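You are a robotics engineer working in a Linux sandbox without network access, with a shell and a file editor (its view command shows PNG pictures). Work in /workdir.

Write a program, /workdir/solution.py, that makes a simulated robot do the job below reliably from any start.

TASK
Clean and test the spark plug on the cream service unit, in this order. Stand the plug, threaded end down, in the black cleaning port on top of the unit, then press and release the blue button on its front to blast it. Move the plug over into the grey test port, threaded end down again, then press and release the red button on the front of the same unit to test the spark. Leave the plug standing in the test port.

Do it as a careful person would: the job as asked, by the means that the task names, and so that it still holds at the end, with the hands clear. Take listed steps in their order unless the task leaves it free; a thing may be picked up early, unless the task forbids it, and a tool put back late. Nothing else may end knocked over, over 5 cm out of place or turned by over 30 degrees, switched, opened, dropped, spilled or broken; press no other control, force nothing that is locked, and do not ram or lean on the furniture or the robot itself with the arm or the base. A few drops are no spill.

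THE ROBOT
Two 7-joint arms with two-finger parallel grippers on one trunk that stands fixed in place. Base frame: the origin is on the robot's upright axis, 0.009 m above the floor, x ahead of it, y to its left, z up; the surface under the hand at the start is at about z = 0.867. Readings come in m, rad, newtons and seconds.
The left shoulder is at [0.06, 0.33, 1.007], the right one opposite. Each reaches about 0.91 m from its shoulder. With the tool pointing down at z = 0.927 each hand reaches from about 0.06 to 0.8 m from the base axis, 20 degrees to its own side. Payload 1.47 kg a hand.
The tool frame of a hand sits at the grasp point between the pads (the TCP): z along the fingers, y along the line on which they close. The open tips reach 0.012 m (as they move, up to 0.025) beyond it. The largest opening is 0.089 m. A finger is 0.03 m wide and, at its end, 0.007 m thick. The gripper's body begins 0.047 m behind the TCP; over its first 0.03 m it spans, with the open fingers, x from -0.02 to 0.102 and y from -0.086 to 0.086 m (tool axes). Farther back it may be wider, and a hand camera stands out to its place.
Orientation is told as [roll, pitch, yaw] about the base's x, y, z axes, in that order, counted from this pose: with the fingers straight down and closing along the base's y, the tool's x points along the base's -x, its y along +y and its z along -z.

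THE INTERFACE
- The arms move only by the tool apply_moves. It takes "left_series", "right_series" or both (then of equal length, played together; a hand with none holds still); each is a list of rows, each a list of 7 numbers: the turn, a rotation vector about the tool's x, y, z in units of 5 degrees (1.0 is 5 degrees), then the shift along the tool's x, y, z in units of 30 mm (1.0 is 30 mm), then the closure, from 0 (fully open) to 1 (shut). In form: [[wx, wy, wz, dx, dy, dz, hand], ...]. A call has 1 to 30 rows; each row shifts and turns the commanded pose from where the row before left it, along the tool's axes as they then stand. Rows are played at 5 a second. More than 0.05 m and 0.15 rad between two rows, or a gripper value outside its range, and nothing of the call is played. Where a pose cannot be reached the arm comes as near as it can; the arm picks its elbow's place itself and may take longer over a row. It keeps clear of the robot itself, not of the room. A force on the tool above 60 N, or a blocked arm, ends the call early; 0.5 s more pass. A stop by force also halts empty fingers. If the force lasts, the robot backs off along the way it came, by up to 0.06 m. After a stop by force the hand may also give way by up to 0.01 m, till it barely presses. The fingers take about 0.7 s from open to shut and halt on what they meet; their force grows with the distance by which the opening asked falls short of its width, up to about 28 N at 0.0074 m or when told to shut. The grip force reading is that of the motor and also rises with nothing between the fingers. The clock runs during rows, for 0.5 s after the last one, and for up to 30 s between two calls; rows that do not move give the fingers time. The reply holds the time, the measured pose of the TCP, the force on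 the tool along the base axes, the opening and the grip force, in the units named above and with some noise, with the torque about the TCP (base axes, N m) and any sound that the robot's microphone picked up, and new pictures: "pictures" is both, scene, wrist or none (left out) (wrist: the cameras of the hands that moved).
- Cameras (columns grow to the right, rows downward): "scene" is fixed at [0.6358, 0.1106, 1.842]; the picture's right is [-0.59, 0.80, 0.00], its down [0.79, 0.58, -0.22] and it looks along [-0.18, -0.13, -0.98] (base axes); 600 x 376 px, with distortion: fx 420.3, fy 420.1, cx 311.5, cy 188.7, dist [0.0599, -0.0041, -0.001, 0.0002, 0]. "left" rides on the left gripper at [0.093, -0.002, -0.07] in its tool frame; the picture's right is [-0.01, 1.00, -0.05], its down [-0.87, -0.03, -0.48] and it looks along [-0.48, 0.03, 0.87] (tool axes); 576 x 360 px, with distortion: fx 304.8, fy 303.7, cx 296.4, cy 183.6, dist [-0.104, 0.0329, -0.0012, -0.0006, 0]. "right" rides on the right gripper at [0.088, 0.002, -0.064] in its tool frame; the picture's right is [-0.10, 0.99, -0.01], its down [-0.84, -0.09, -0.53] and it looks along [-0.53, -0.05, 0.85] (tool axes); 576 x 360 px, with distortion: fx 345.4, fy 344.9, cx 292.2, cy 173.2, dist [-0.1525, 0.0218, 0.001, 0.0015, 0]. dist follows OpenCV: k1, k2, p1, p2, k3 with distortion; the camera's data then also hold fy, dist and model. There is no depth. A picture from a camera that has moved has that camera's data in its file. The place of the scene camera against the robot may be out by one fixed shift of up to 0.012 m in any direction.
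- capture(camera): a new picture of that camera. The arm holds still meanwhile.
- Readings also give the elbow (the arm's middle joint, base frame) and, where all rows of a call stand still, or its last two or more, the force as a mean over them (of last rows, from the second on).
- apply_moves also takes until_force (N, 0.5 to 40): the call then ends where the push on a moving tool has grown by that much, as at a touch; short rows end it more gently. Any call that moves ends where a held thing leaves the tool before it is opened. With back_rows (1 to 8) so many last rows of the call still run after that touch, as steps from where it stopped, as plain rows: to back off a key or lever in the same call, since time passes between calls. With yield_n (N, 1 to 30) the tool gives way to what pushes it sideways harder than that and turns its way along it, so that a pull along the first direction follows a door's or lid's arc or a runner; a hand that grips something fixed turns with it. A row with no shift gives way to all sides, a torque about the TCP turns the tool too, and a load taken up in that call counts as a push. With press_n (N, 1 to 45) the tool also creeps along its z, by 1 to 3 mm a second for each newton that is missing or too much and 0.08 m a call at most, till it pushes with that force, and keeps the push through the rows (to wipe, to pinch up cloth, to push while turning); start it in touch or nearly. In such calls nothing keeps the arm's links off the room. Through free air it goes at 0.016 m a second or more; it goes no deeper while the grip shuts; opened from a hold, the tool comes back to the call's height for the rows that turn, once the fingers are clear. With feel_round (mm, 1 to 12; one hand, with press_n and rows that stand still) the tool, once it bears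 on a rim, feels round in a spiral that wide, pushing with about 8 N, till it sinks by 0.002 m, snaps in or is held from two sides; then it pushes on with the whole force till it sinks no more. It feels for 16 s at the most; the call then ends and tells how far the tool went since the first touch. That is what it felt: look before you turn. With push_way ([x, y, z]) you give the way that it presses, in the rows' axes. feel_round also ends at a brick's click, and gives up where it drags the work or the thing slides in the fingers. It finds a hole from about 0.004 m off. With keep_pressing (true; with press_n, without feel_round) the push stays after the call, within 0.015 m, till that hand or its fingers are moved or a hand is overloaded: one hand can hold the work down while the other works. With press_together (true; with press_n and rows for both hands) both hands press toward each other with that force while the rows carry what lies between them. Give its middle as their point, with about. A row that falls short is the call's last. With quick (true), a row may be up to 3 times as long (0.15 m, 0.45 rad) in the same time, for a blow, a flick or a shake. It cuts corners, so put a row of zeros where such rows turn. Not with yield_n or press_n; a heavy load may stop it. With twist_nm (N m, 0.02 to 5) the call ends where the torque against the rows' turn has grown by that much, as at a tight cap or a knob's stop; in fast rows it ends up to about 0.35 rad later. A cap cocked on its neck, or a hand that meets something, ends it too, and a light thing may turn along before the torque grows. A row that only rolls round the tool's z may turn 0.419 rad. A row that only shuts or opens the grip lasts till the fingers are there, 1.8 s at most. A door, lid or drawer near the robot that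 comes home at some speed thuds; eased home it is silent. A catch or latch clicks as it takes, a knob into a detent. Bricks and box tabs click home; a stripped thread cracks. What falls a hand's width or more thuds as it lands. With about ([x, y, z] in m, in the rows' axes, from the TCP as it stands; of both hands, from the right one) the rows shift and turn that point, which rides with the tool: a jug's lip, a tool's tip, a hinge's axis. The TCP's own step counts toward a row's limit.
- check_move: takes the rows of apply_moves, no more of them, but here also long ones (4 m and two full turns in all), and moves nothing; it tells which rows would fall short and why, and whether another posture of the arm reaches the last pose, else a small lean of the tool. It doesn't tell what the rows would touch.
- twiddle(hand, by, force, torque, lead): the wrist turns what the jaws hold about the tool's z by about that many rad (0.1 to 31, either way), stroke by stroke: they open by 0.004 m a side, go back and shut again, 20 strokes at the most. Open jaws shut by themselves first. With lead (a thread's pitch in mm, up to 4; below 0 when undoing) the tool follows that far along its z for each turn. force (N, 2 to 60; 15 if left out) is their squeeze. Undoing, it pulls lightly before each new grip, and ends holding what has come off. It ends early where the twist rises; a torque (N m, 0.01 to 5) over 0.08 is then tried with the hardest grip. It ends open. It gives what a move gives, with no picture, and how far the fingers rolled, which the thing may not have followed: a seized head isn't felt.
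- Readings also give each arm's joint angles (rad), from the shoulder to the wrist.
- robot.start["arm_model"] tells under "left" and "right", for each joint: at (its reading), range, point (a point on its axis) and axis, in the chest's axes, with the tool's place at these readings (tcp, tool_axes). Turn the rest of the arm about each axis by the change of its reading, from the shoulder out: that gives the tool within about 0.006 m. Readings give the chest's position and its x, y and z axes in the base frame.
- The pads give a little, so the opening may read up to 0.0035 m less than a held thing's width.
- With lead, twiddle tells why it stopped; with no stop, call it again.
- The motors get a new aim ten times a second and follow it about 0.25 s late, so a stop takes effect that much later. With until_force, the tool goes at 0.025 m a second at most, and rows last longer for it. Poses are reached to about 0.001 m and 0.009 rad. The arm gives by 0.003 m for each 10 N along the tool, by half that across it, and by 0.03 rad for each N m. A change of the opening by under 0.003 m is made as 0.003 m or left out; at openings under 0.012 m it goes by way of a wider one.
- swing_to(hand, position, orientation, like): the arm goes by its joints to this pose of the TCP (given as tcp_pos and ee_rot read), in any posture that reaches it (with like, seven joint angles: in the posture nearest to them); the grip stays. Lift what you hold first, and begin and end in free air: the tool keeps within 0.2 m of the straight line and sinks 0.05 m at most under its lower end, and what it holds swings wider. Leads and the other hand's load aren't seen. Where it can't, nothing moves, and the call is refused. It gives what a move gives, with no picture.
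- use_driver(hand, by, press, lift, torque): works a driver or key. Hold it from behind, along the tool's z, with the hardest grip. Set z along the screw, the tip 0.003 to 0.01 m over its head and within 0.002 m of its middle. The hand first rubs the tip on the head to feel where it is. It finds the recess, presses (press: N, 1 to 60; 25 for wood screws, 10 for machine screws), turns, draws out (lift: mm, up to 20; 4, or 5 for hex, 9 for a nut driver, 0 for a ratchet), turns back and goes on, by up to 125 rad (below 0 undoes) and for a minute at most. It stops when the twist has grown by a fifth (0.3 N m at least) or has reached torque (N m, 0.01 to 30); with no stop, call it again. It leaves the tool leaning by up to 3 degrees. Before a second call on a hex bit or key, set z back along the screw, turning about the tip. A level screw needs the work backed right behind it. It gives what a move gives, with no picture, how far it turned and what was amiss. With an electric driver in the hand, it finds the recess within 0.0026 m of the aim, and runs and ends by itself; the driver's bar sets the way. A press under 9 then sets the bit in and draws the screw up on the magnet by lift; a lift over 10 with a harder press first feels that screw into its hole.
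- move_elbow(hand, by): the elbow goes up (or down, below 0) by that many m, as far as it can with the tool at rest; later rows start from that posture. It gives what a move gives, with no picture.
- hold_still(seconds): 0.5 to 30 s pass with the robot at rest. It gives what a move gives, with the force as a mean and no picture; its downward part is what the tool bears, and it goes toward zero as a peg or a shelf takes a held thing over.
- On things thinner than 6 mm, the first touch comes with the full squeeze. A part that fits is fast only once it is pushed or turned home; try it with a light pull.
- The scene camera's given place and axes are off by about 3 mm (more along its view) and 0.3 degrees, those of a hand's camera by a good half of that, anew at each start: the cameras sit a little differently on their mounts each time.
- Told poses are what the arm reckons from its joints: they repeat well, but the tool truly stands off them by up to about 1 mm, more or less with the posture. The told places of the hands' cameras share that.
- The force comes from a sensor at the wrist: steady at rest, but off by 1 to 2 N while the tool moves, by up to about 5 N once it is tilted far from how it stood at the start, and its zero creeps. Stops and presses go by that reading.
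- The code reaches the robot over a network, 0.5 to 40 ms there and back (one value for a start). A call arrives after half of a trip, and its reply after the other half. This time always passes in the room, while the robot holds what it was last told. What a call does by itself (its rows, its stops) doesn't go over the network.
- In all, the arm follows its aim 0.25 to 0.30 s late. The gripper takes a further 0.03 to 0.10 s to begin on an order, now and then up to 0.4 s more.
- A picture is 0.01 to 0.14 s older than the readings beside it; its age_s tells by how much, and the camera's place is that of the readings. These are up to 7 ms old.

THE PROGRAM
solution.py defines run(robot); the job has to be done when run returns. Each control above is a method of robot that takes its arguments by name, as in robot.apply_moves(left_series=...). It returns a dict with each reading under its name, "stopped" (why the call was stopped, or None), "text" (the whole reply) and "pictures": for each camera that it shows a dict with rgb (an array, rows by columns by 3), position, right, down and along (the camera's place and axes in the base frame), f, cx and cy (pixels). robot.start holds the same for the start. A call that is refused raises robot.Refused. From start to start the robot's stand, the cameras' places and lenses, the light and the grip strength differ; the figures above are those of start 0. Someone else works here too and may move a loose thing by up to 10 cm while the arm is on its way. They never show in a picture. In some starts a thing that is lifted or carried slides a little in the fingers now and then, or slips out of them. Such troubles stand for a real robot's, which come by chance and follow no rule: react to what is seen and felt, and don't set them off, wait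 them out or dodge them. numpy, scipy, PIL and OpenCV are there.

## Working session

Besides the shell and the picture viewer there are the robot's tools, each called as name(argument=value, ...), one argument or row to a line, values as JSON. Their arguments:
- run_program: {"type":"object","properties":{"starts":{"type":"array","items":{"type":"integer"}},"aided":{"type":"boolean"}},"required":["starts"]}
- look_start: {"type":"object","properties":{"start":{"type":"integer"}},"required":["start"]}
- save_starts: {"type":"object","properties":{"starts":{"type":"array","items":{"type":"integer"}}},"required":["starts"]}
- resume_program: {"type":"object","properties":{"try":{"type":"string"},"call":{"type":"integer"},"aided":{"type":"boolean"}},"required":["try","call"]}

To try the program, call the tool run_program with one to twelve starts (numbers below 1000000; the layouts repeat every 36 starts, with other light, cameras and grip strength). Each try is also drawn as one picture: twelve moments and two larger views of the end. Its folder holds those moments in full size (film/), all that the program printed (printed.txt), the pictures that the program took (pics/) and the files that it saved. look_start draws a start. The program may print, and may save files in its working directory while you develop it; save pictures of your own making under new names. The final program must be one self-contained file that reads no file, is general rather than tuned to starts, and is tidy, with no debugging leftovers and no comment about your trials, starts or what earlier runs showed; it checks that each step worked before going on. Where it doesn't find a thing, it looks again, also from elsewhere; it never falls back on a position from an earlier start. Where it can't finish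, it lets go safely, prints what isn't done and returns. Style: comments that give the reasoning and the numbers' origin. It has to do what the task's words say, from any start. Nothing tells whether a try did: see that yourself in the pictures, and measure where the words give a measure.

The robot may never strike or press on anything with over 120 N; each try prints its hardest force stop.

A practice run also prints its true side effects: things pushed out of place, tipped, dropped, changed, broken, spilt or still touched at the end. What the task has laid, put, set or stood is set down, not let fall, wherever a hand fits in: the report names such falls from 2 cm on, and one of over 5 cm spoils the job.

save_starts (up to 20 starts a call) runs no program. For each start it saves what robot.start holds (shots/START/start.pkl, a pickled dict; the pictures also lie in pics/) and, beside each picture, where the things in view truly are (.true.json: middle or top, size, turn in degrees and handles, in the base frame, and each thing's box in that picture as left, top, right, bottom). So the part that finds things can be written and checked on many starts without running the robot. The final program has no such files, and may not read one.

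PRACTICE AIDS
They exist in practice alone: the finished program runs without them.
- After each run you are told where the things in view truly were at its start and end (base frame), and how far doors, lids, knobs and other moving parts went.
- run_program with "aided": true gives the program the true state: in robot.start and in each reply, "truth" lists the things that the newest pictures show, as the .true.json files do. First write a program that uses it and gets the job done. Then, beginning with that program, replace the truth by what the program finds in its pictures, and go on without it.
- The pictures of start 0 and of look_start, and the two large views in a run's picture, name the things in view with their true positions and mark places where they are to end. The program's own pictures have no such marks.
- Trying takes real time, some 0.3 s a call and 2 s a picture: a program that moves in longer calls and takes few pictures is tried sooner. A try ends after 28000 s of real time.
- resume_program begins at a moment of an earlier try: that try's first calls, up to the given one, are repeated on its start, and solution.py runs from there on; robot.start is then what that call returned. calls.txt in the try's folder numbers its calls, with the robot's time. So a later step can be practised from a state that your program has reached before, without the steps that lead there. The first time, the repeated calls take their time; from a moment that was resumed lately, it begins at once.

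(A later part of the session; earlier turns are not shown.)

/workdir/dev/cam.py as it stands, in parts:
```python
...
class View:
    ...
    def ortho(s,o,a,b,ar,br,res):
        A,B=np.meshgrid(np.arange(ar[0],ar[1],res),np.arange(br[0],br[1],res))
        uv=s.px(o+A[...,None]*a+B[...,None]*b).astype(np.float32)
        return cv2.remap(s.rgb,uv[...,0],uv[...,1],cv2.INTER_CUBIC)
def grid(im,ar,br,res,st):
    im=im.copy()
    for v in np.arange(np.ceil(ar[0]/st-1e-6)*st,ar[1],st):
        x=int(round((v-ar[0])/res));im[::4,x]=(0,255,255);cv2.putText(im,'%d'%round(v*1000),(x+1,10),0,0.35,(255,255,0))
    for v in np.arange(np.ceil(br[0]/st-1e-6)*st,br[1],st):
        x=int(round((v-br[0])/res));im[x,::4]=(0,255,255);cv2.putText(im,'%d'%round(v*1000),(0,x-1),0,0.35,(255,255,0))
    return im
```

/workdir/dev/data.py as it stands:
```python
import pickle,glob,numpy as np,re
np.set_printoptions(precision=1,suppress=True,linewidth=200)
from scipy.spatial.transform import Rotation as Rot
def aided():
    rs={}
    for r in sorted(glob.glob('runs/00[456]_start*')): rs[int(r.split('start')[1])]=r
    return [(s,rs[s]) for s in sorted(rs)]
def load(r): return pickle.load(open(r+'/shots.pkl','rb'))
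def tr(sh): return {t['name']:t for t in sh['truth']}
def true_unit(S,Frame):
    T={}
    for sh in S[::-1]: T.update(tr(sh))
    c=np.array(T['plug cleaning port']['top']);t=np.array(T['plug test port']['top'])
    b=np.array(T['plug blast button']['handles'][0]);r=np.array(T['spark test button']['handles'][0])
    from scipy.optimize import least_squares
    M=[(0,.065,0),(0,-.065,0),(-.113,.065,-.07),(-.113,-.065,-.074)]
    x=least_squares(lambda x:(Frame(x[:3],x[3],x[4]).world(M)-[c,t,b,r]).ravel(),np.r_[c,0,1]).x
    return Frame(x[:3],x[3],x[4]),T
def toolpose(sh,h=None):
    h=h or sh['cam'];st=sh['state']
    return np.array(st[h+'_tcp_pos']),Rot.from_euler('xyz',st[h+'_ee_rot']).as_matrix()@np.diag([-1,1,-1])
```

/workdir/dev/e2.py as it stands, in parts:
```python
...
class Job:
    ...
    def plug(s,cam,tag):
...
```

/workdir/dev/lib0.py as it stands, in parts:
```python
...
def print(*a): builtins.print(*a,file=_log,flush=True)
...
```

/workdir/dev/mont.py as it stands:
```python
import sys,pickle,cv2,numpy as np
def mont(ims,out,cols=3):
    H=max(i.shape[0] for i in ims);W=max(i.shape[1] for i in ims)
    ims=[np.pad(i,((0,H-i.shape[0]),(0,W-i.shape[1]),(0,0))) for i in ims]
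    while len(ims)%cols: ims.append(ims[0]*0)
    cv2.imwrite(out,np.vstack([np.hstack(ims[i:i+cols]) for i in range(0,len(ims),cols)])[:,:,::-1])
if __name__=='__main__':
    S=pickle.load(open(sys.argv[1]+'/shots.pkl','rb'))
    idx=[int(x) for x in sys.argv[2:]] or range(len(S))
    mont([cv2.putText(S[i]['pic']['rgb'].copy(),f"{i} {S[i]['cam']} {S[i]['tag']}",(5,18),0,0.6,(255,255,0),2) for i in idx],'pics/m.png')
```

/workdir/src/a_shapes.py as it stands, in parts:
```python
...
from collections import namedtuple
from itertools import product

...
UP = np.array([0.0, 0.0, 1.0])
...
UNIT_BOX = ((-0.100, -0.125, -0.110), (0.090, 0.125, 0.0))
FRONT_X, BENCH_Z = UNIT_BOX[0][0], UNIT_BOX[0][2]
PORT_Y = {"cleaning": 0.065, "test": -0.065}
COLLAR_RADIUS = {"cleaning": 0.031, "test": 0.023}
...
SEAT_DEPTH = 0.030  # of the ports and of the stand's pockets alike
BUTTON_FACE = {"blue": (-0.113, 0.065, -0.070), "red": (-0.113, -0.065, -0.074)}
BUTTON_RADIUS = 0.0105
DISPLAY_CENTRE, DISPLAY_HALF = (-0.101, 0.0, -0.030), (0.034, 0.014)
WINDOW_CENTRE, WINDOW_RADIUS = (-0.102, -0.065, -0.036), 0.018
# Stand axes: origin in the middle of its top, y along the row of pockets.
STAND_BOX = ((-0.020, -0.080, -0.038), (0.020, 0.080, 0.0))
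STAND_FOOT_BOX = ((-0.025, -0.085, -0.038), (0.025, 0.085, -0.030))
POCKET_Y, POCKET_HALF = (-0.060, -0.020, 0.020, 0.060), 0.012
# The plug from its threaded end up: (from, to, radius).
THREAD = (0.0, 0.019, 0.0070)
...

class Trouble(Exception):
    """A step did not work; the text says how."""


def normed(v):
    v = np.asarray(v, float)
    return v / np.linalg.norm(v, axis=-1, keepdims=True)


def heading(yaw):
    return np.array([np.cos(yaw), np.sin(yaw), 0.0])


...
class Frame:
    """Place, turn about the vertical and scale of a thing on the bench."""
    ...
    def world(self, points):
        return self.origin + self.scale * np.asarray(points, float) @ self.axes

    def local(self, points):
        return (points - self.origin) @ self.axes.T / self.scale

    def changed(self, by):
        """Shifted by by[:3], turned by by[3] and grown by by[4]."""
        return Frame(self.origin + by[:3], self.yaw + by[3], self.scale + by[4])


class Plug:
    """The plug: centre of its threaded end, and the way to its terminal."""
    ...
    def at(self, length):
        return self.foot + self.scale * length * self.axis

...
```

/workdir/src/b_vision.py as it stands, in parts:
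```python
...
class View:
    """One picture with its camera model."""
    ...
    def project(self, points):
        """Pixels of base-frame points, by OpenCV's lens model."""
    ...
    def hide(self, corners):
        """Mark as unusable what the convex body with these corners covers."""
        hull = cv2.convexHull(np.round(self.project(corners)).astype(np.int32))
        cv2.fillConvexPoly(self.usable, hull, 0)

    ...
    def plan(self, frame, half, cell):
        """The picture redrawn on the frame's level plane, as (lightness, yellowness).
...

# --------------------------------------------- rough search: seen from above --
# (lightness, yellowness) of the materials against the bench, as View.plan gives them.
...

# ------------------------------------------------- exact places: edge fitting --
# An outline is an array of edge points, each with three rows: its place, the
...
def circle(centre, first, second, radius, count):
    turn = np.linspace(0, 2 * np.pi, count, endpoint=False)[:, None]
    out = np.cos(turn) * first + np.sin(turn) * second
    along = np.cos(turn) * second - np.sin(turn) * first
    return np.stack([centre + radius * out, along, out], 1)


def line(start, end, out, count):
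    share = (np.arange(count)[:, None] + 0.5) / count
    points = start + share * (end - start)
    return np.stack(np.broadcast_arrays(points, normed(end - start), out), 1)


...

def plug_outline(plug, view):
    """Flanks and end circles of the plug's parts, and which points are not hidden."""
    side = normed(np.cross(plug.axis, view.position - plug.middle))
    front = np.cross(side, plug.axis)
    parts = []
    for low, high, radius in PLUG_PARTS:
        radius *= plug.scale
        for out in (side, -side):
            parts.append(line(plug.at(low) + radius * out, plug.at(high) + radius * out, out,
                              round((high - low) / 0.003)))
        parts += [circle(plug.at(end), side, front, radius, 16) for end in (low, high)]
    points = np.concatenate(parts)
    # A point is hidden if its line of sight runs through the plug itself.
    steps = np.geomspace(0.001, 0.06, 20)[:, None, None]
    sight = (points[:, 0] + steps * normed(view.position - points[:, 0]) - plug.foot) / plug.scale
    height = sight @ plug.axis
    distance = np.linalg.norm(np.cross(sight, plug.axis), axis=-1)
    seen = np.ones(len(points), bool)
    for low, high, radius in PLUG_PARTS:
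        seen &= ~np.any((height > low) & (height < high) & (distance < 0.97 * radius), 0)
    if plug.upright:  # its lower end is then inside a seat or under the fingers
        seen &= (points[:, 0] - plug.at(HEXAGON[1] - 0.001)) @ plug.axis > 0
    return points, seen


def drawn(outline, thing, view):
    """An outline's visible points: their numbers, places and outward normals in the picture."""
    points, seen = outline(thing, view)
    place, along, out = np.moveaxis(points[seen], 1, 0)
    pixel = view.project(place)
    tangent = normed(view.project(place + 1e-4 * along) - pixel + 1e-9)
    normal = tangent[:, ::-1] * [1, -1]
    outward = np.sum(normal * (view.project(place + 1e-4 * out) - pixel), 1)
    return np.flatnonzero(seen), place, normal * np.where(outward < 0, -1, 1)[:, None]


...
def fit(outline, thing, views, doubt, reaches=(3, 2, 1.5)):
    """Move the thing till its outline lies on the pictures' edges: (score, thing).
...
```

View /workdir/pics/m.png

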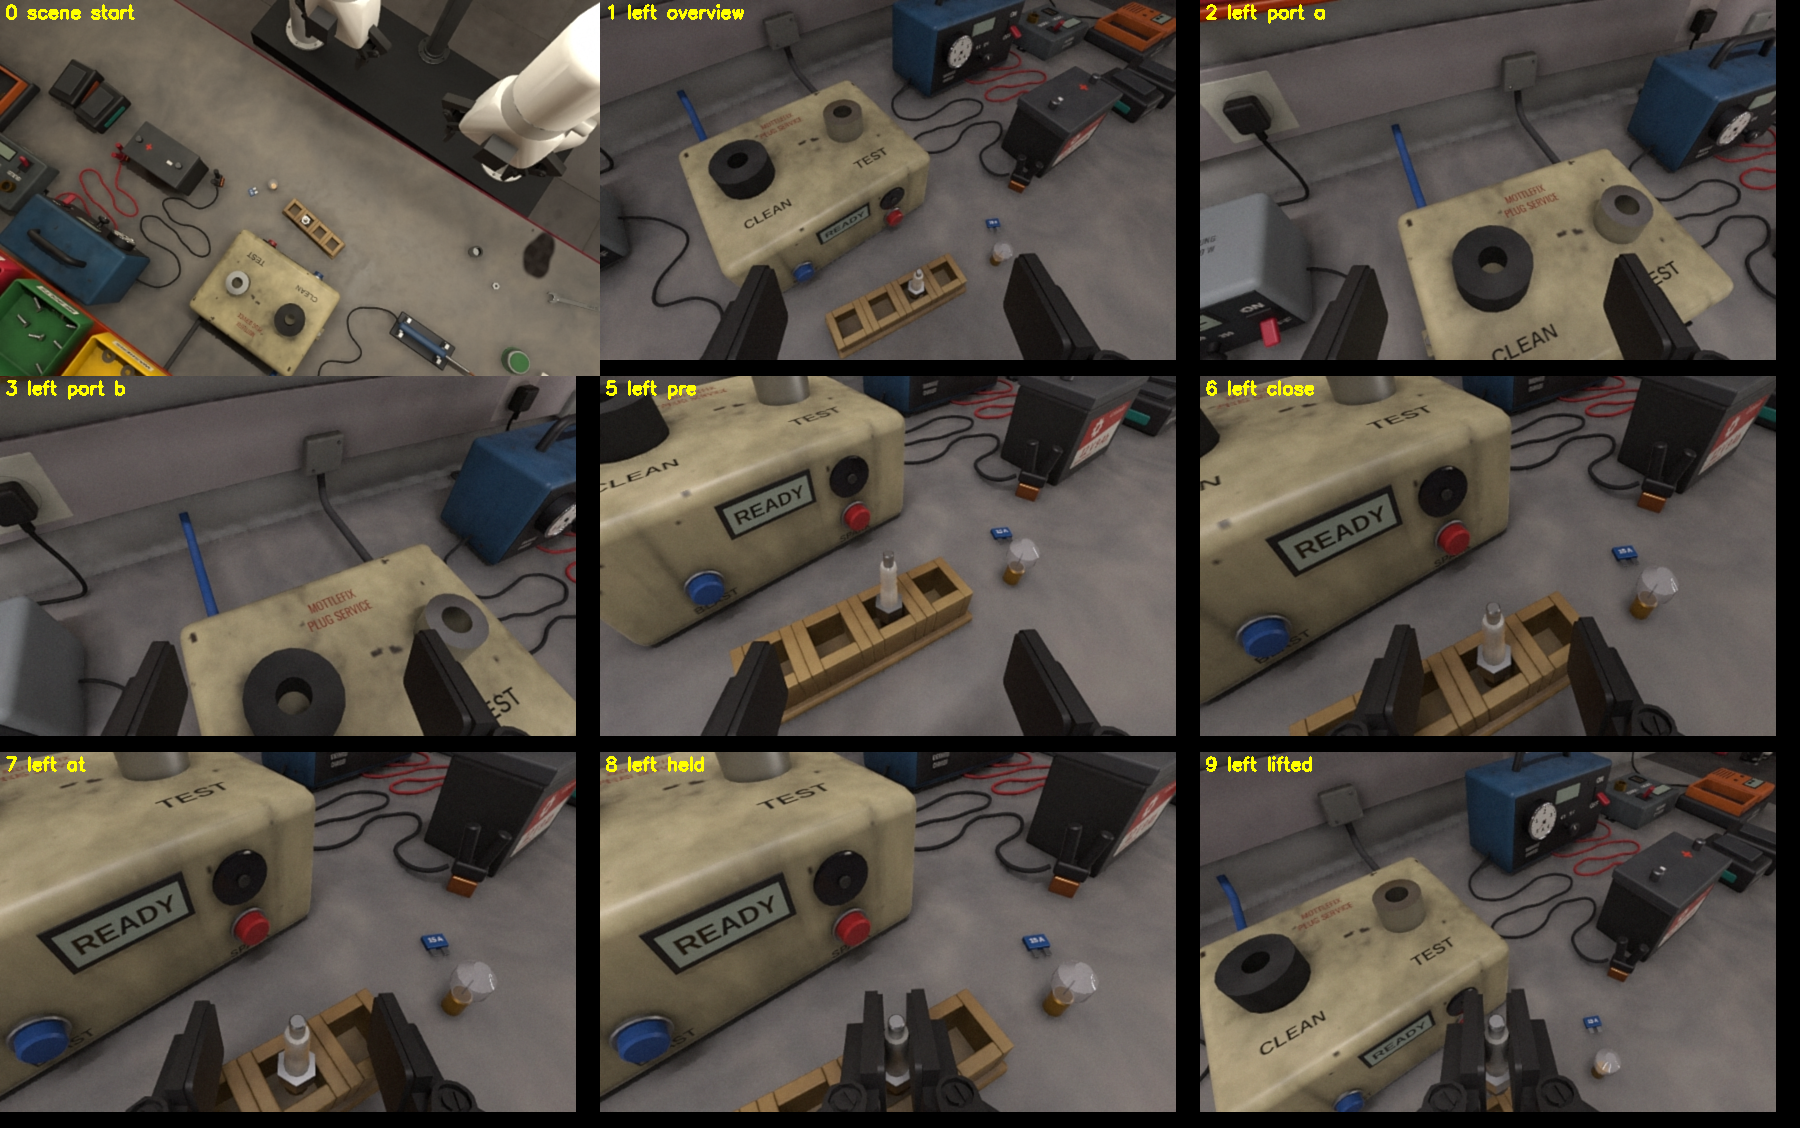

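```bash
cd /workdir && cat > dev/t2.py <<'E'
import sys,time;sys.path.insert(0,'dev')
from data import *
import cam
from mont import mont
exec(open('src/a_shapes.py').read()+open('src/b_vision.py').read())
F=[];P=[];PL=[]
for s,r in aided():
    S=load(r);U,T=true_unit(S,Frame)
    sh=[x for x in S if x['tag']=='pre'][0]
    v=cam.View(sh['pic']);k=U.scale
    F.append(v.ortho(U.world([-.102,0,0]),-k*U.axes[1],-k*UP,(-.13,.13),(-.01,.12),0.0003))
    v=cam.View(S[0]['pic'])
    P.append(v.ortho(U.world([0,0,0]),-k*U.axes[1],-k*U.axes[0],(-.16,.16),(-.14,.14),0.0015))
    PL.append(View(S[0]['pic']).plan(U,0.15,0.01))
mont([cam.grid(np.mean(F,0).astype(np.uint8),(-.13,.13),(-.01,.12),0.0003,0.01),cam.grid(F[0],(-.13,.13),(-.01,.12),0.0003,0.01)],'pics/m.png',2)
mont(P,'pics/m2.png',8)
np.set_printoptions(precision=2)
for (s,r),p in zip(aided(),PL):
    b=np.median(p[2],0);print(s,np.median(p[8:22,13:17],(0,1))-b,p[15,23]-b)
E
python3 dev/t2.py
```

```text
0 [0.15 0.37] [-0.79  0.01]
1 [0.34 0.39] [-0.47  0.05]
2 [0.26 0.45] [-0.74 -0.01]
3 [0.21 0.39] [-0.7  -0.07]
4 [0.28 0.47] [-0.64 -0.06]
5 [0.29 0.37] [-0.63 -0.  ]
6 [0.15 0.34] [-0.81 -0.08]
7 [0.14 0.38] [-0.81 -0.07]
8 [0.28 0.38] [-0.65 -0.18]
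9 [0.27 0.45] [-0.64  0.25]
10 [0.44 0.29] [-0.33 -0.16]
11 [0.09 0.39] [-0.82  0.04]
12 [0.17 0.47] [-0.78 -0.08]
13 [0.22 0.43] [-1.82  0.12]
14 [0.38 0.03] [-0.39 -0.41]
15 [0.2  0.37] [-1.38  0.13]
16 [0.12 0.39] [-1.92  0.05]
17 [0.21 0.41] [-0.99  0.06]
18 [0.24 0.38] [-0.7  -0.02]
19 [0.36 0.49] [-1.76 -0.11]
20 [0.12 0.37] [-0.82 -0.06]
21 [0.2 0.4] [-0.64 -0.03]
22 [0.16 0.34] [-0.76 -0.06]
23 [0.19 0.35] [-1.65  0.07]
```

View /workdir/pics/m.png

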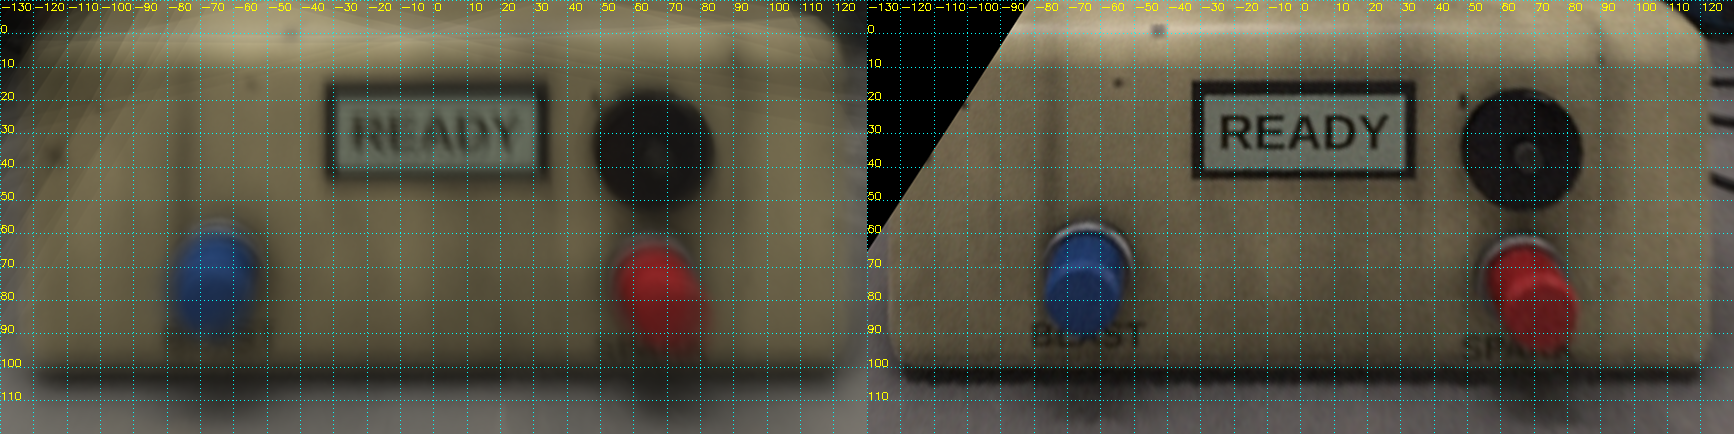

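View /workdir/pics/m2.png

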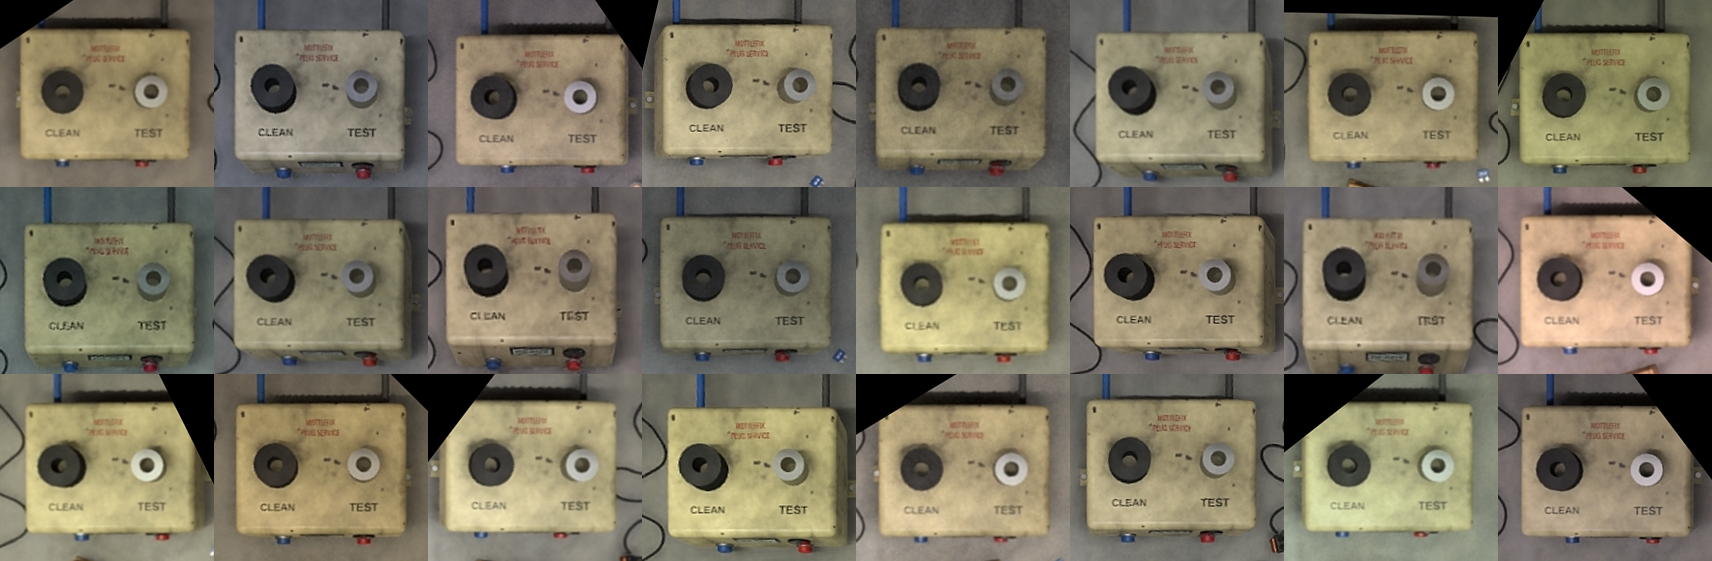

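```bash
cd /workdir && cat > dev/t3.py <<'E'
import sys,time;sys.path.insert(0,'dev')
from data import *
from mont import mont
exec(open('src/a_shapes.py').read()+open('src/b_vision.py').read())
ims=[]
for s,r in aided()[2:12:4]:
    S=load(r);U,T=true_unit(S,Frame)
    if not ims: print([(i,x['tag']) for i,x in enumerate(S)]);print(T['used spark plug'],T['spark plug stand'],S[6]['state']['left_width'],S[6]['state']['right_width'])
    pick=lambda t,n=0:[x for x in S if x['tag']==t and x['cam']!='scene'][n]
    for sh in (pick('pre'),pick('close'),pick('over'),pick('back'),pick('over',1),pick('back',1),pick('after red')):
        v=View(sh['pic']);c=np.array(tr(sh)['used spark plug']['centre'])
        p=Plug(c-0.0405*U.scale*UP,UP,U.scale)
        u=v.project(p.at(0.055)).astype(int);Z=3
        M=np.array([[Z,0,-Z*(u[0]-40)],[0,Z,-Z*(u[1]-60)]],float)
        im=cv2.warpAffine(sh['pic']['rgb'],M,(240,360),flags=cv2.INTER_CUBIC)
        _,pl,_=drawn(plug_outline,p,v)
        for q in v.project(pl): cv2.circle(im,tuple(np.round(M@[*q,1]).astype(int)),0,(0,255,0),-1)
        ims.append(im)
mont(ims,'pics/m.png',7)
E
python3 dev/t3.py
```

```text
[(0, 'start'), (1, 'overview'), (2, 'port a'), (3, 'port b'), (4, 'before'), (5, 'pre'), (6, 'close'), (7, 'at'), (8, 'held'), (9, 'lifted'), (10, 'over'), (11, 'in'), (12, 'released'), (13, 'back'), (14, 'button a'), (15, 'button b'), (16, 'pressed'), (17, 'after blue'), (18, 'port a'), (19, 'port b'), (20, 'before'), (21, 'pre'), (22, 'close'), (23, 'at'), (24, 'held'), (25, 'lifted'), (26, 'over'), (27, 'in'), (28, 'released'), (29, 'back'), (30, 'button a'), (31, 'button b'), (32, 'pressed'), (33, 'after red')]
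{'name': 'used spark plug', 'centre': [0.53, 0.09, 0.884], 'size': [0.018, 0.016, 0.075], 'yaw': 156.0, 'tilt': 0, 'foot_top_z': [0.846, 0.921]} {'name': 'spark plug stand', 'centre': [0.527, 0.108, 0.856], 'size': [0.158, 0.046, 0.035], 'yaw': -79.0, 'tilt': 0, 'foot_top_z': [0.839, 0.874]} 0.062 0.0888
```

View /workdir/pics/m.png

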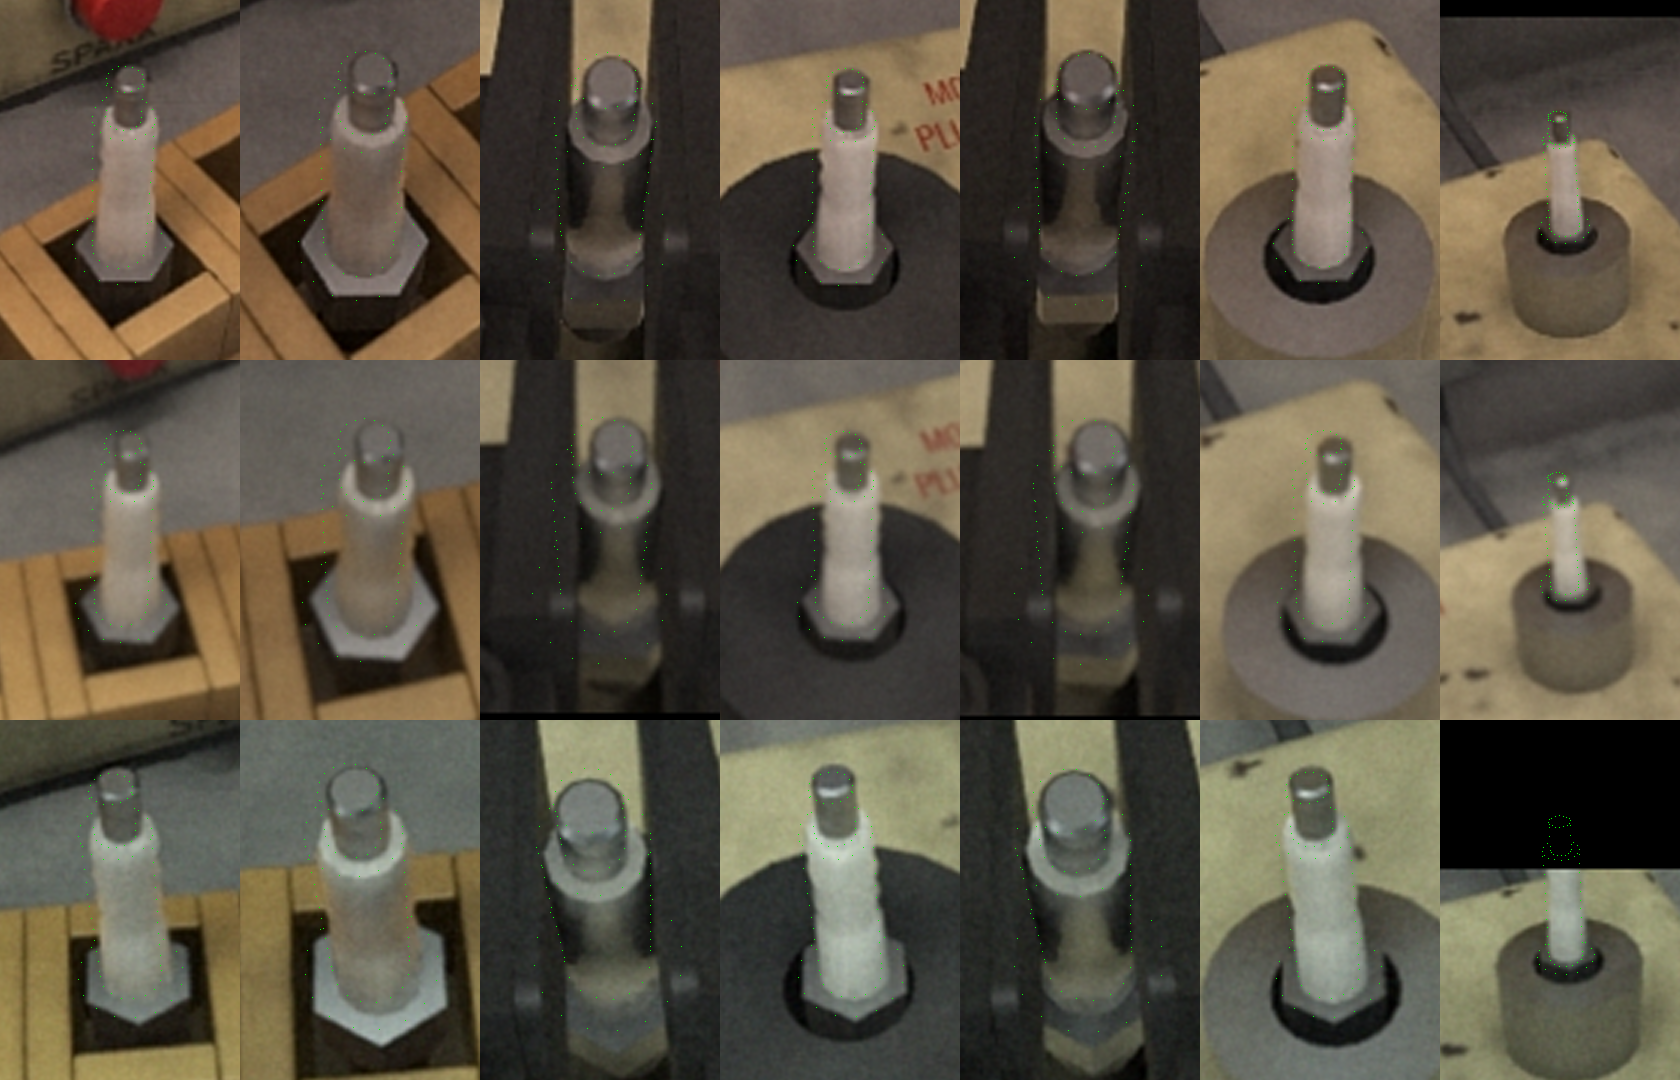

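```bash
cd /workdir && python3 - <<'E'
a=open('src/a_shapes.py').read()
a=a.replace("DISPLAY_CENTRE, DISPLAY_HALF = (-0.101, 0.0, -0.030), (0.034, 0.014)","DISPLAY_CENTRE, DISPLAY_HALF = (-0.102, 0.0, -0.029), (0.0335, 0.0148)")
a=a.replace("(-0.102, -0.065, -0.036), 0.018","(-0.102, -0.065, -0.035), 0.018")
a=a[:a.index("# The plug from its threaded")]+'''# The plug from its threaded end up; the insulator tapers.
Part = namedtuple("Part", "low high radius top_radius")
THREAD = Part(0.0, 0.019, 0.0070, 0.0070)
HEXAGON = Part(0.019, 0.035, 0.0091, 0.0091)
INSULATOR = Part(0.035, 0.072, 0.0060, 0.0046)
TERMINAL = Part(0.072, 0.081, 0.0028, 0.0028)
PLUG_PARTS = (THREAD, HEXAGON, INSULATOR, TERMINAL)
PLUG_LENGTH = TERMINAL.high
'''+a[a.index("\n\nclass Trouble"):]
open('src/a_shapes.py','w').write(a)
b=open('src/b_vision.py').read()
i=b.index("# --------------------------------------------- rough search");j=b.index("# ------------------------------------------------- exact places")
b=b[:i]+'''# ---------------------------------------------- rough search: colour sketches --
# (lightness, yellowness) of the materials against the bench, as View.plan gives them.
BENCH, CREAM, BLACK = (0.0, 0.0), (0.25, 0.40), (-0.7, 0.0)
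WOOD, CERAMIC = (0.1, 0.9), (0.6, 0.0)
BUTTON_COLOUR = {"blue": (-0.4, -0.8), "red": (-0.3, 0.5)}
SHADE = np.array([-0.3, 0.0])  # upright faces get less light


class Sketch:
    """A thing as a camera sees it, drawn on the level plane of the thing's frame."""

    def __init__(self, eye, half_x, half_y, cell, ground):
        self.eye, self.cell = eye, cell
        self.x, self.y = np.meshgrid(np.arange(-half_x, half_x + cell / 2, cell),
                                     np.arange(-half_y, half_y + cell / 2, cell), indexing="ij")
        self.image = np.full(self.x.shape + (2,), ground, np.float32)

    def at_height(self, z):
        """Where the cells' lines of sight pass this height."""
        share = z / self.eye[2]
        return self.x + share * (self.eye[0] - self.x), self.y + share * (self.eye[1] - self.y)

    def slab(self, low, high, z, colour):
        x, y = self.at_height(z)
        self.image[(x >= low[0]) & (x <= high[0]) & (y >= low[1]) & (y <= high[1])] = colour

    def box(self, low, high, colour):
        for z in np.linspace(low[2], high[2], 8):
            self.slab(low, high, z, colour + SHADE)
        self.slab(low, high, high[2], colour)

    def disc(self, centre, radius, colour):
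        x, y = self.at_height(centre[2])
        self.image[np.hypot(x - centre[0], y - centre[1]) <= radius] = colour


def unit_sketch(eye, cell):
    sketch = Sketch(eye, 0.132, 0.150, cell, BENCH)
    sketch.box(*UNIT_BOX, CREAM)
    for name, face in BUTTON_FACE.items():
        sketch.disc(face, BUTTON_RADIUS, BUTTON_COLOUR[name])
    for (port, colour), z in product((("cleaning", BLACK), ("test", BENCH)),
                                     np.linspace(0, SEAT_DEPTH, 3)):
        sketch.disc((0, PORT_Y[port], z), COLLAR_RADIUS[port], colour)
    return sketch


def stand_sketch(eye, cell):
    sketch = Sketch(eye, 0.034, 0.094, cell, BENCH)
    sketch.box(*STAND_BOX, WOOD)
    for y in POCKET_Y:
        sketch.slab((-POCKET_HALF, y - POCKET_HALF), (POCKET_HALF, y + POCKET_HALF), 0,
                    np.add(WOOD, BLACK) / 2 + SHADE)
    return sketch


def lying_plug_sketch(eye, cell, ground):
    sketch = Sketch(eye, 0.046, 0.016, cell, ground)
    for part, colour in ((THREAD, BLACK), (HEXAGON, SHADE), (INSULATOR, CERAMIC)):
        for z in (-part.radius / 3, part.radius / 3):
            sketch.slab((part.low - PLUG_LENGTH / 2, -part.radius),
                        (part.high - PLUG_LENGTH / 2, part.radius), z, colour)
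    return sketch


def seek(draw, view, frames, half, cell):
    """Each frame's best match within half of its origin: (correlation, frame), best first."""
    found = []
    for frame in frames:
        sketch, plan = draw(frame.local(view.position), cell), view.plan(frame, half, cell)
        plan[::2, ::2] += 0.1  # a faint chequer, lest featureless ground match by chance
        match = cv2.matchTemplate(plan, sketch.image, cv2.TM_CCOEFF_NORMED)
        i, j = np.unravel_index(np.argmax(match), match.shape)
        origin = frame.world([i * cell - half - sketch.x[0, 0], j * cell - half - sketch.y[0, 0], 0])
        found.append((match[i, j], Frame(origin, frame.yaw, frame.scale)))
    return sorted(found, key=lambda item: -item[0])


def rough_unit(view):
    """The unit anywhere in a picture, to about 2 cm: (correlation, frame)."""
    def frames(towards, yaws_deg, scales):
        # One picture cannot tell size from distance. But the bench grows with
        # the workplace: the unit's top is about 1.02 m times the scale high.
        # This only seeds the search; the hand camera measures the height.
        for yaw, scale in product(np.radians(yaws_deg), scales):
            length = (1.02 * scale - view.position[2]) / towards[2]
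            yield Frame(view.position + length * towards, yaw, scale)

    coarse = frames(view.axes[2], range(-180, 180, 8), (0.93, 1.0, 1.07))
    match, unit = seek(unit_sketch, view, coarse, 0.72, 0.006)[0]
    for half, cell, step in ((0.21, 0.006, 2), (0.165, 0.003, 1)):
        steps = step * np.arange(-4, 5)
        finer = frames(unit.origin - view.position, np.degrees(unit.yaw) + steps,
                       unit.scale + 0.005 * steps)
        match, unit = seek(unit_sketch, view, finer, half, cell)[0]
    return match, unit


def nearer_unit(view, unit):
    """A roughly known unit in a hand camera's picture, to a few pixels: (correlation, frame)."""
    for half, cell, step in ((0.24, 0.006, 3), (0.165, 0.003, 1)):
        steps, sight = step * np.arange(-3, 4), unit.origin - view.position
        frames = [Frame(unit.origin + 0.012 * farther * sight, unit.yaw + 0.012 * turn, unit.scale)
                  for farther, turn in product(steps, steps)]
        match, unit = seek(unit_sketch, view, frames, half, cell)[0]
    return match, unit


def rough_stand(view, unit):
    """The plug stand round the unit's front, to a few mm: (correlation, frame)."""
    stand = Frame(unit.world([2 * FRONT_X, 0, STAND_TOP_Z]), unit.yaw, unit.scale)
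    for half, cell, turns_deg in ((0.30, 0.004, range(-90, 90, 5)), (0.12, 0.002, range(-5, 6))):
        frames = [stand.changed([0, 0, 0, turn, 0]) for turn in np.radians(turns_deg)]
        match, stand = seek(stand_sketch, view, frames, half, cell)[0]
    return match, stand


def rough_lying_plugs(view, unit, stand):
    """Likely places of a plug that lies on the bench, the stand, the unit or a collar."""
    plugs = []
    for ground, centre, half in ((BENCH, unit.world([FRONT_X, 0, BENCH_Z]), 0.40),
                                 (BENCH, unit.world([2 * FRONT_X, 0, BENCH_Z]), 0.16),
                                 (WOOD, stand.origin, 0.11), (CREAM, unit.origin, 0.16),
                                 (SHADE, unit.world(SEAT_DEPTH * UP), 0.12)):
        origin = centre + HEXAGON.radius * unit.scale * UP
        frames = [Frame(origin, yaw, unit.scale) for yaw in np.radians(range(0, 360, 10))]
        kept = []
        for _, frame in seek(partial(lying_plug_sketch, ground=ground), view, frames, half, 0.002):
            if len(kept) < 2 and all(distance(frame.origin, plug.middle) > 0.02 for plug in kept):
                kept.append(Plug(frame.world([-PLUG_LENGTH / 2, 0, 0]), frame.axes[0], unit.scale))
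        plugs += kept
    return plugs


'''+b[j:]
i=b.index("def plug_outline");j=b.index("def drawn")
b=b[:i]+'''def plug_outline(plug, view):
    """Flanks and end circles of the plug's parts, and which points are not hidden."""
    side = normed(np.cross(plug.axis, view.position - plug.middle))
    front = np.cross(side, plug.axis)
    pieces = []
    for part in PLUG_PARTS:
        ends = ((plug.at(part.low), plug.scale * part.radius),
                (plug.at(part.high), plug.scale * part.top_radius))
        pieces += [circle(centre, side, front, radius, 16) for centre, radius in ends]
        pieces += [line(*(centre + radius * out for centre, radius in ends), out,
                        round((part.high - part.low) / 0.002)) for out in (side, -side)]
    points = np.concatenate(pieces)
    # A point is hidden if its line of sight runs through the plug itself.
    steps = np.geomspace(0.001, 0.06, 20)[:, None, None]
    sight = points[:, 0] + steps * normed(view.position - points[:, 0])
    seen = np.all(plug.clearance(sight) > -1e-4, 0)
    if plug.upright:  # its lower end is then inside a seat or under the fingers
        seen &= (points[:, 0] - plug.at(HEXAGON.high - 0.001)) @ plug.axis > 0
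    return points, seen


'''+b[j:]
open('src/b_vision.py','w').write(b)
a=open('src/a_shapes.py').read()
a=a.replace("from itertools","from functools import partial\nfrom itertools")
a=a.replace("POCKET_Y, POCKET_HALF","STAND_TOP_Z = BENCH_Z - STAND_BOX[0][2]\nPOCKET_Y, POCKET_HALF")
a=a.replace('''def heading(yaw):''','''def distance(a, b):
    return np.linalg.norm(np.subtract(a, b), axis=-1)


def heading(yaw):''')
a=a.replace('''    def changed(self, by):
        """Shifted by by[:3] and tilted''','''    def clearance(self, points):
        """About how far the points are from the plug; below 0 inside it."""
        offset = (points - self.foot) / self.scale
        height = offset @ self.axis
        aside = distance(offset, height[..., None] * self.axis)
        gaps = [np.maximum(np.maximum(part.low - height, height - part.high),
                           aside - np.interp(height, part[:2], part[2:])) for part in PLUG_PARTS]
        return self.scale * np.min(gaps, 0)

    def changed(self, by):
        """Shifted by by[:3] and tilted''')
open('src/a_shapes.py','w').write(a)
E
cat > dev/hid.py <<'E'
def hview(sh):
    v=View(sh['pic'])
    if sh['cam']!='scene':
        p,R=toolpose(sh);w=sh['state'][sh['cam']+'_width']
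        tip=np.sqrt(0.055**2-(w/2-0.009)**2)-0.0305
        for sg in (-1,1):
            c=np.array([(x,sg*y,tip-s) for x in(-.016,.016) for s in (-0.001,0.05) for y in (w/2,w/2+0.008+0.5*s)])
            v.hide(p+c@R.T)
    return v
E
cat > dev/t1.py <<'E'
import sys,time;sys.path.insert(0,'dev')
from data import *
exec(open('src/a_shapes.py').read()+open('src/b_vision.py').read()+open('dev/hid.py').read())
for s,r in aided():
    S=load(r);U,T=true_unit(S,Frame);t=time.time()
    sc=View(S[0]['pic']);m,u=rough_unit(sc);t1=time.time()-t
    e=lambda u:np.r_[(u.origin-U.origin)*1000,np.degrees(u.yaw-U.yaw),100*(u.scale-U.scale)]
    o=f'{s} {m:.2f} {e(u).round().astype(int)}'
    V=[hview(sh) for sh in S[1:4]]
    m,u=nearer_unit(V[0],u)
    sc2,u=fit(unit_outline,u,V[:1],[.02,.02,.02,.05,.02],(6,3,2));o+=f' {m:.2f} {sc2:.2f} {e(u).round().astype(int)}'
    sc3,u=fit(unit_outline,u,V,[.02,.02,.02,.05,.02],(8,4,2));o+=f' {sc3:.2f} {e(u)}'
    m,st=rough_stand(sc,u);m2,st=rough_stand(V[0],u);ts=T['spark plug stand']
    q,st=fit(stand_outline,st,V[:1],[.005,.005,.001,.05,0])
    print(o,'| %.2f %.2f %.2f'%(m,m2,q),(st.origin-ts['centre'])[:2]*1000,'t %.1f %.1f'%(t1,time.time()-t))
E
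python3 dev/t1.py
```

```text
0 0.69 [ 4  5 11  0  0] 0.81 0.87 [ 2 -1 -1  0  0] 0.82 [ 0.2 -0.6  1.   0.  -0.5] | 0.65 0.75 0.87 [0.7 0.2] t 1.8 2.7
1 0.80 [3 4 0 0 0] 0.78 0.88 [-1  0  0  0  0] 0.86 [-1.7 -0.2  1.1  0.1 -0.5] | 0.70 0.74 0.88 [-2.1 -0.6] t 1.5 2.4
2 0.71 [ -6 -10   8   1   0] 0.80 0.91 [ 2 -2 -2  0  0] 0.85 [ 0.8 -1.  -0.6  0.  -0.1] | 0.67 0.75 0.93 [ 0.2 -1.2] t 1.6 2.5
3 0.76 [9 3 7 1 0] 0.80 0.91 [ 1 -1  1  0  0] 0.87 [ 0.  -0.5  1.9  0.  -0.1] | 0.60 0.73 0.94 [-0.4 -0.2] t 1.5 2.3
4 0.82 [ 3  3 10  0  0] 0.79 0.86 [-2 -2 -1  0  0] 0.83 [-1.7 -2.6 -1.  -0.1  0.1] | 0.74 0.68 0.92 [-2.6 -2.1] t 1.5 2.3
5 0.79 [ 2 -3  1  2  0] 0.80 0.87 [ 0 -1  2  0 -1] 0.81 [ 0.6 -0.3  0.7 -0.1 -0.3] | 0.70 0.73 0.94 [ 0.6 -0.5] t 1.6 2.5
6 0.63 [ 1 -3 14  1  1] 0.80 0.82 [ 3 -2 -3  0  1] 0.80 [ 0.2 -2.2 -0.7  0.1 -0.3] | 0.64 0.75 0.91 [-0.4 -1.9] t 1.5 2.4
7 0.72 [-2 -1  2  0  1] 0.80 0.87 [ 4 -1 -6  0  1] 0.82 [ 0.9 -1.2 -2.6  0.2  0.2] | 0.65 0.70 0.95 [ 0.4 -1.5] t 1.5 2.3
8 0.83 [-8 -4  5  1  0] 0.81 0.84 [-1  2 -2  0 -1] 0.81 [ 0.3  2.  -2.3  0.1 -0.4] | 0.75 0.69 0.91 [0.1 2.2] t 1.5 2.3
9 0.80 [1 3 6 0 0] 0.81 0.90 [-1 -1  0  0  0] 0.83 [-1.4 -0.5  0.  -0.2  0.1] | 0.69 0.75 0.95 [-1.5 -0.3] t 1.5 2.4
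10 0.81 [5 5 9 1 0] 0.80 0.86 [-1  0  4  0  0] 0.84 [-2.1 -0.3  5.1  0.3 -0.1] | 0.73 0.75 0.93 [-2.1 -0.8] t 1.5 2.3
11 0.79 [1 5 5 1 0] 0.80 0.77 [ 2 -1  0  0  0] 0.75 [ 0.5 -0.9  1.  -0.1 -0.4] | 0.66 0.73 0.85 [ 0.9 -0.4] t 1.5 2.3
12 0.75 [-7 -4  9  1  0] 0.81 0.80 [3 1 1 0 0] 0.76 [ 2.1  0.6  2.5 -0.  -0.4] | 0.63 0.71 0.87 [1.6 0.3] t 1.5 2.3
13 0.80 [ 5  1 -4  1  0] 0.81 0.78 [ 0  1 -4  0  0] 0.77 [-0.7  0.4 -2.5 -0.   0.3] | 0.60 0.77 0.87 [-1.6  0.3] t 1.5 2.3
14 0.81 [-4  5  9  0  1] 0.81 0.79 [ 3 -1 -5  0  1] 0.72 [ 1.7 -1.1 -3.1 -0.1  0.1] | 0.74 0.77 0.88 [ 1.1 -1.1] t 1.5 2.4
15 0.69 [3 0 4 1 1] 0.80 0.89 [ 2 -2 -3  0  1] 0.86 [-0.7 -2.2  0.3 -0.   0.2] | 0.68 0.72 0.93 [-1.4 -2.4] t 1.6 2.4
16 0.68 [ 2 -5  1  0  1] 0.81 0.77 [ 3  2 -2  0  1] 0.75 [ 0.4  1.2  0.8  0.2 -0. ] | 0.63 0.71 0.87 [-0.1  0.7] t 1.5 2.4
17 0.74 [ 4  0 -2  0  1] 0.81 0.90 [ 0 -1 -5  0  1] 0.83 [-1.3 -1.1 -3.   0.1  0.3] | 0.60 0.68 0.95 [-2.1 -0.7] t 1.5 2.4
18 0.65 [5 6 5 1 1] 0.80 0.89 [ 4  3 -3  0  1] 0.84 [ 3.   2.6 -2.   0.5  0.7] | 0.62 0.75 0.92 [2.  1.7] t 1.5 2.3
19 0.80 [ 0 -1 -4  0 -1] 0.81 0.88 [-2  1  2  0 -1] 0.81 [-2.   0.5  2.4  0.3 -0.7] | 0.68 0.73 0.91 [-2.6 -0. ] t 1.5 2.3
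20 0.66 [ 1 -2 12  1  1] 0.81 0.84 [4 1 0 0 1] 0.79 [-1.   0.3  4.4  0.6 -0.1] | 0.67 0.75 0.93 [-0.9 -0.7] t 1.5 2.4
21 0.79 [ 9  9 -1  0  0] 0.80 0.81 [ 2  0 -2  0  0] 0.80 [ 1.2 -0.5 -1.1  0.   0.1] | 0.61 0.70 0.92 [ 0.5 -0.8] t 1.5 2.4
22 0.65 [5 3 1 1 1] 0.81 0.79 [ 4  1 -1  0  1] 0.77 [ 1.5  0.   2.1  0.  -0.2] | 0.66 0.70 0.86 [0.9 0.2] t 1.5 2.4
23 0.64 [-2 -2  9  1  0] 0.80 0.87 [ 0 -1 -1  0  0] 0.83 [-0.1 -1.1 -0.6  0.   0.1] | 0.66 0.68 0.90 [-1.  -1.2] t 1.5 2.4
```

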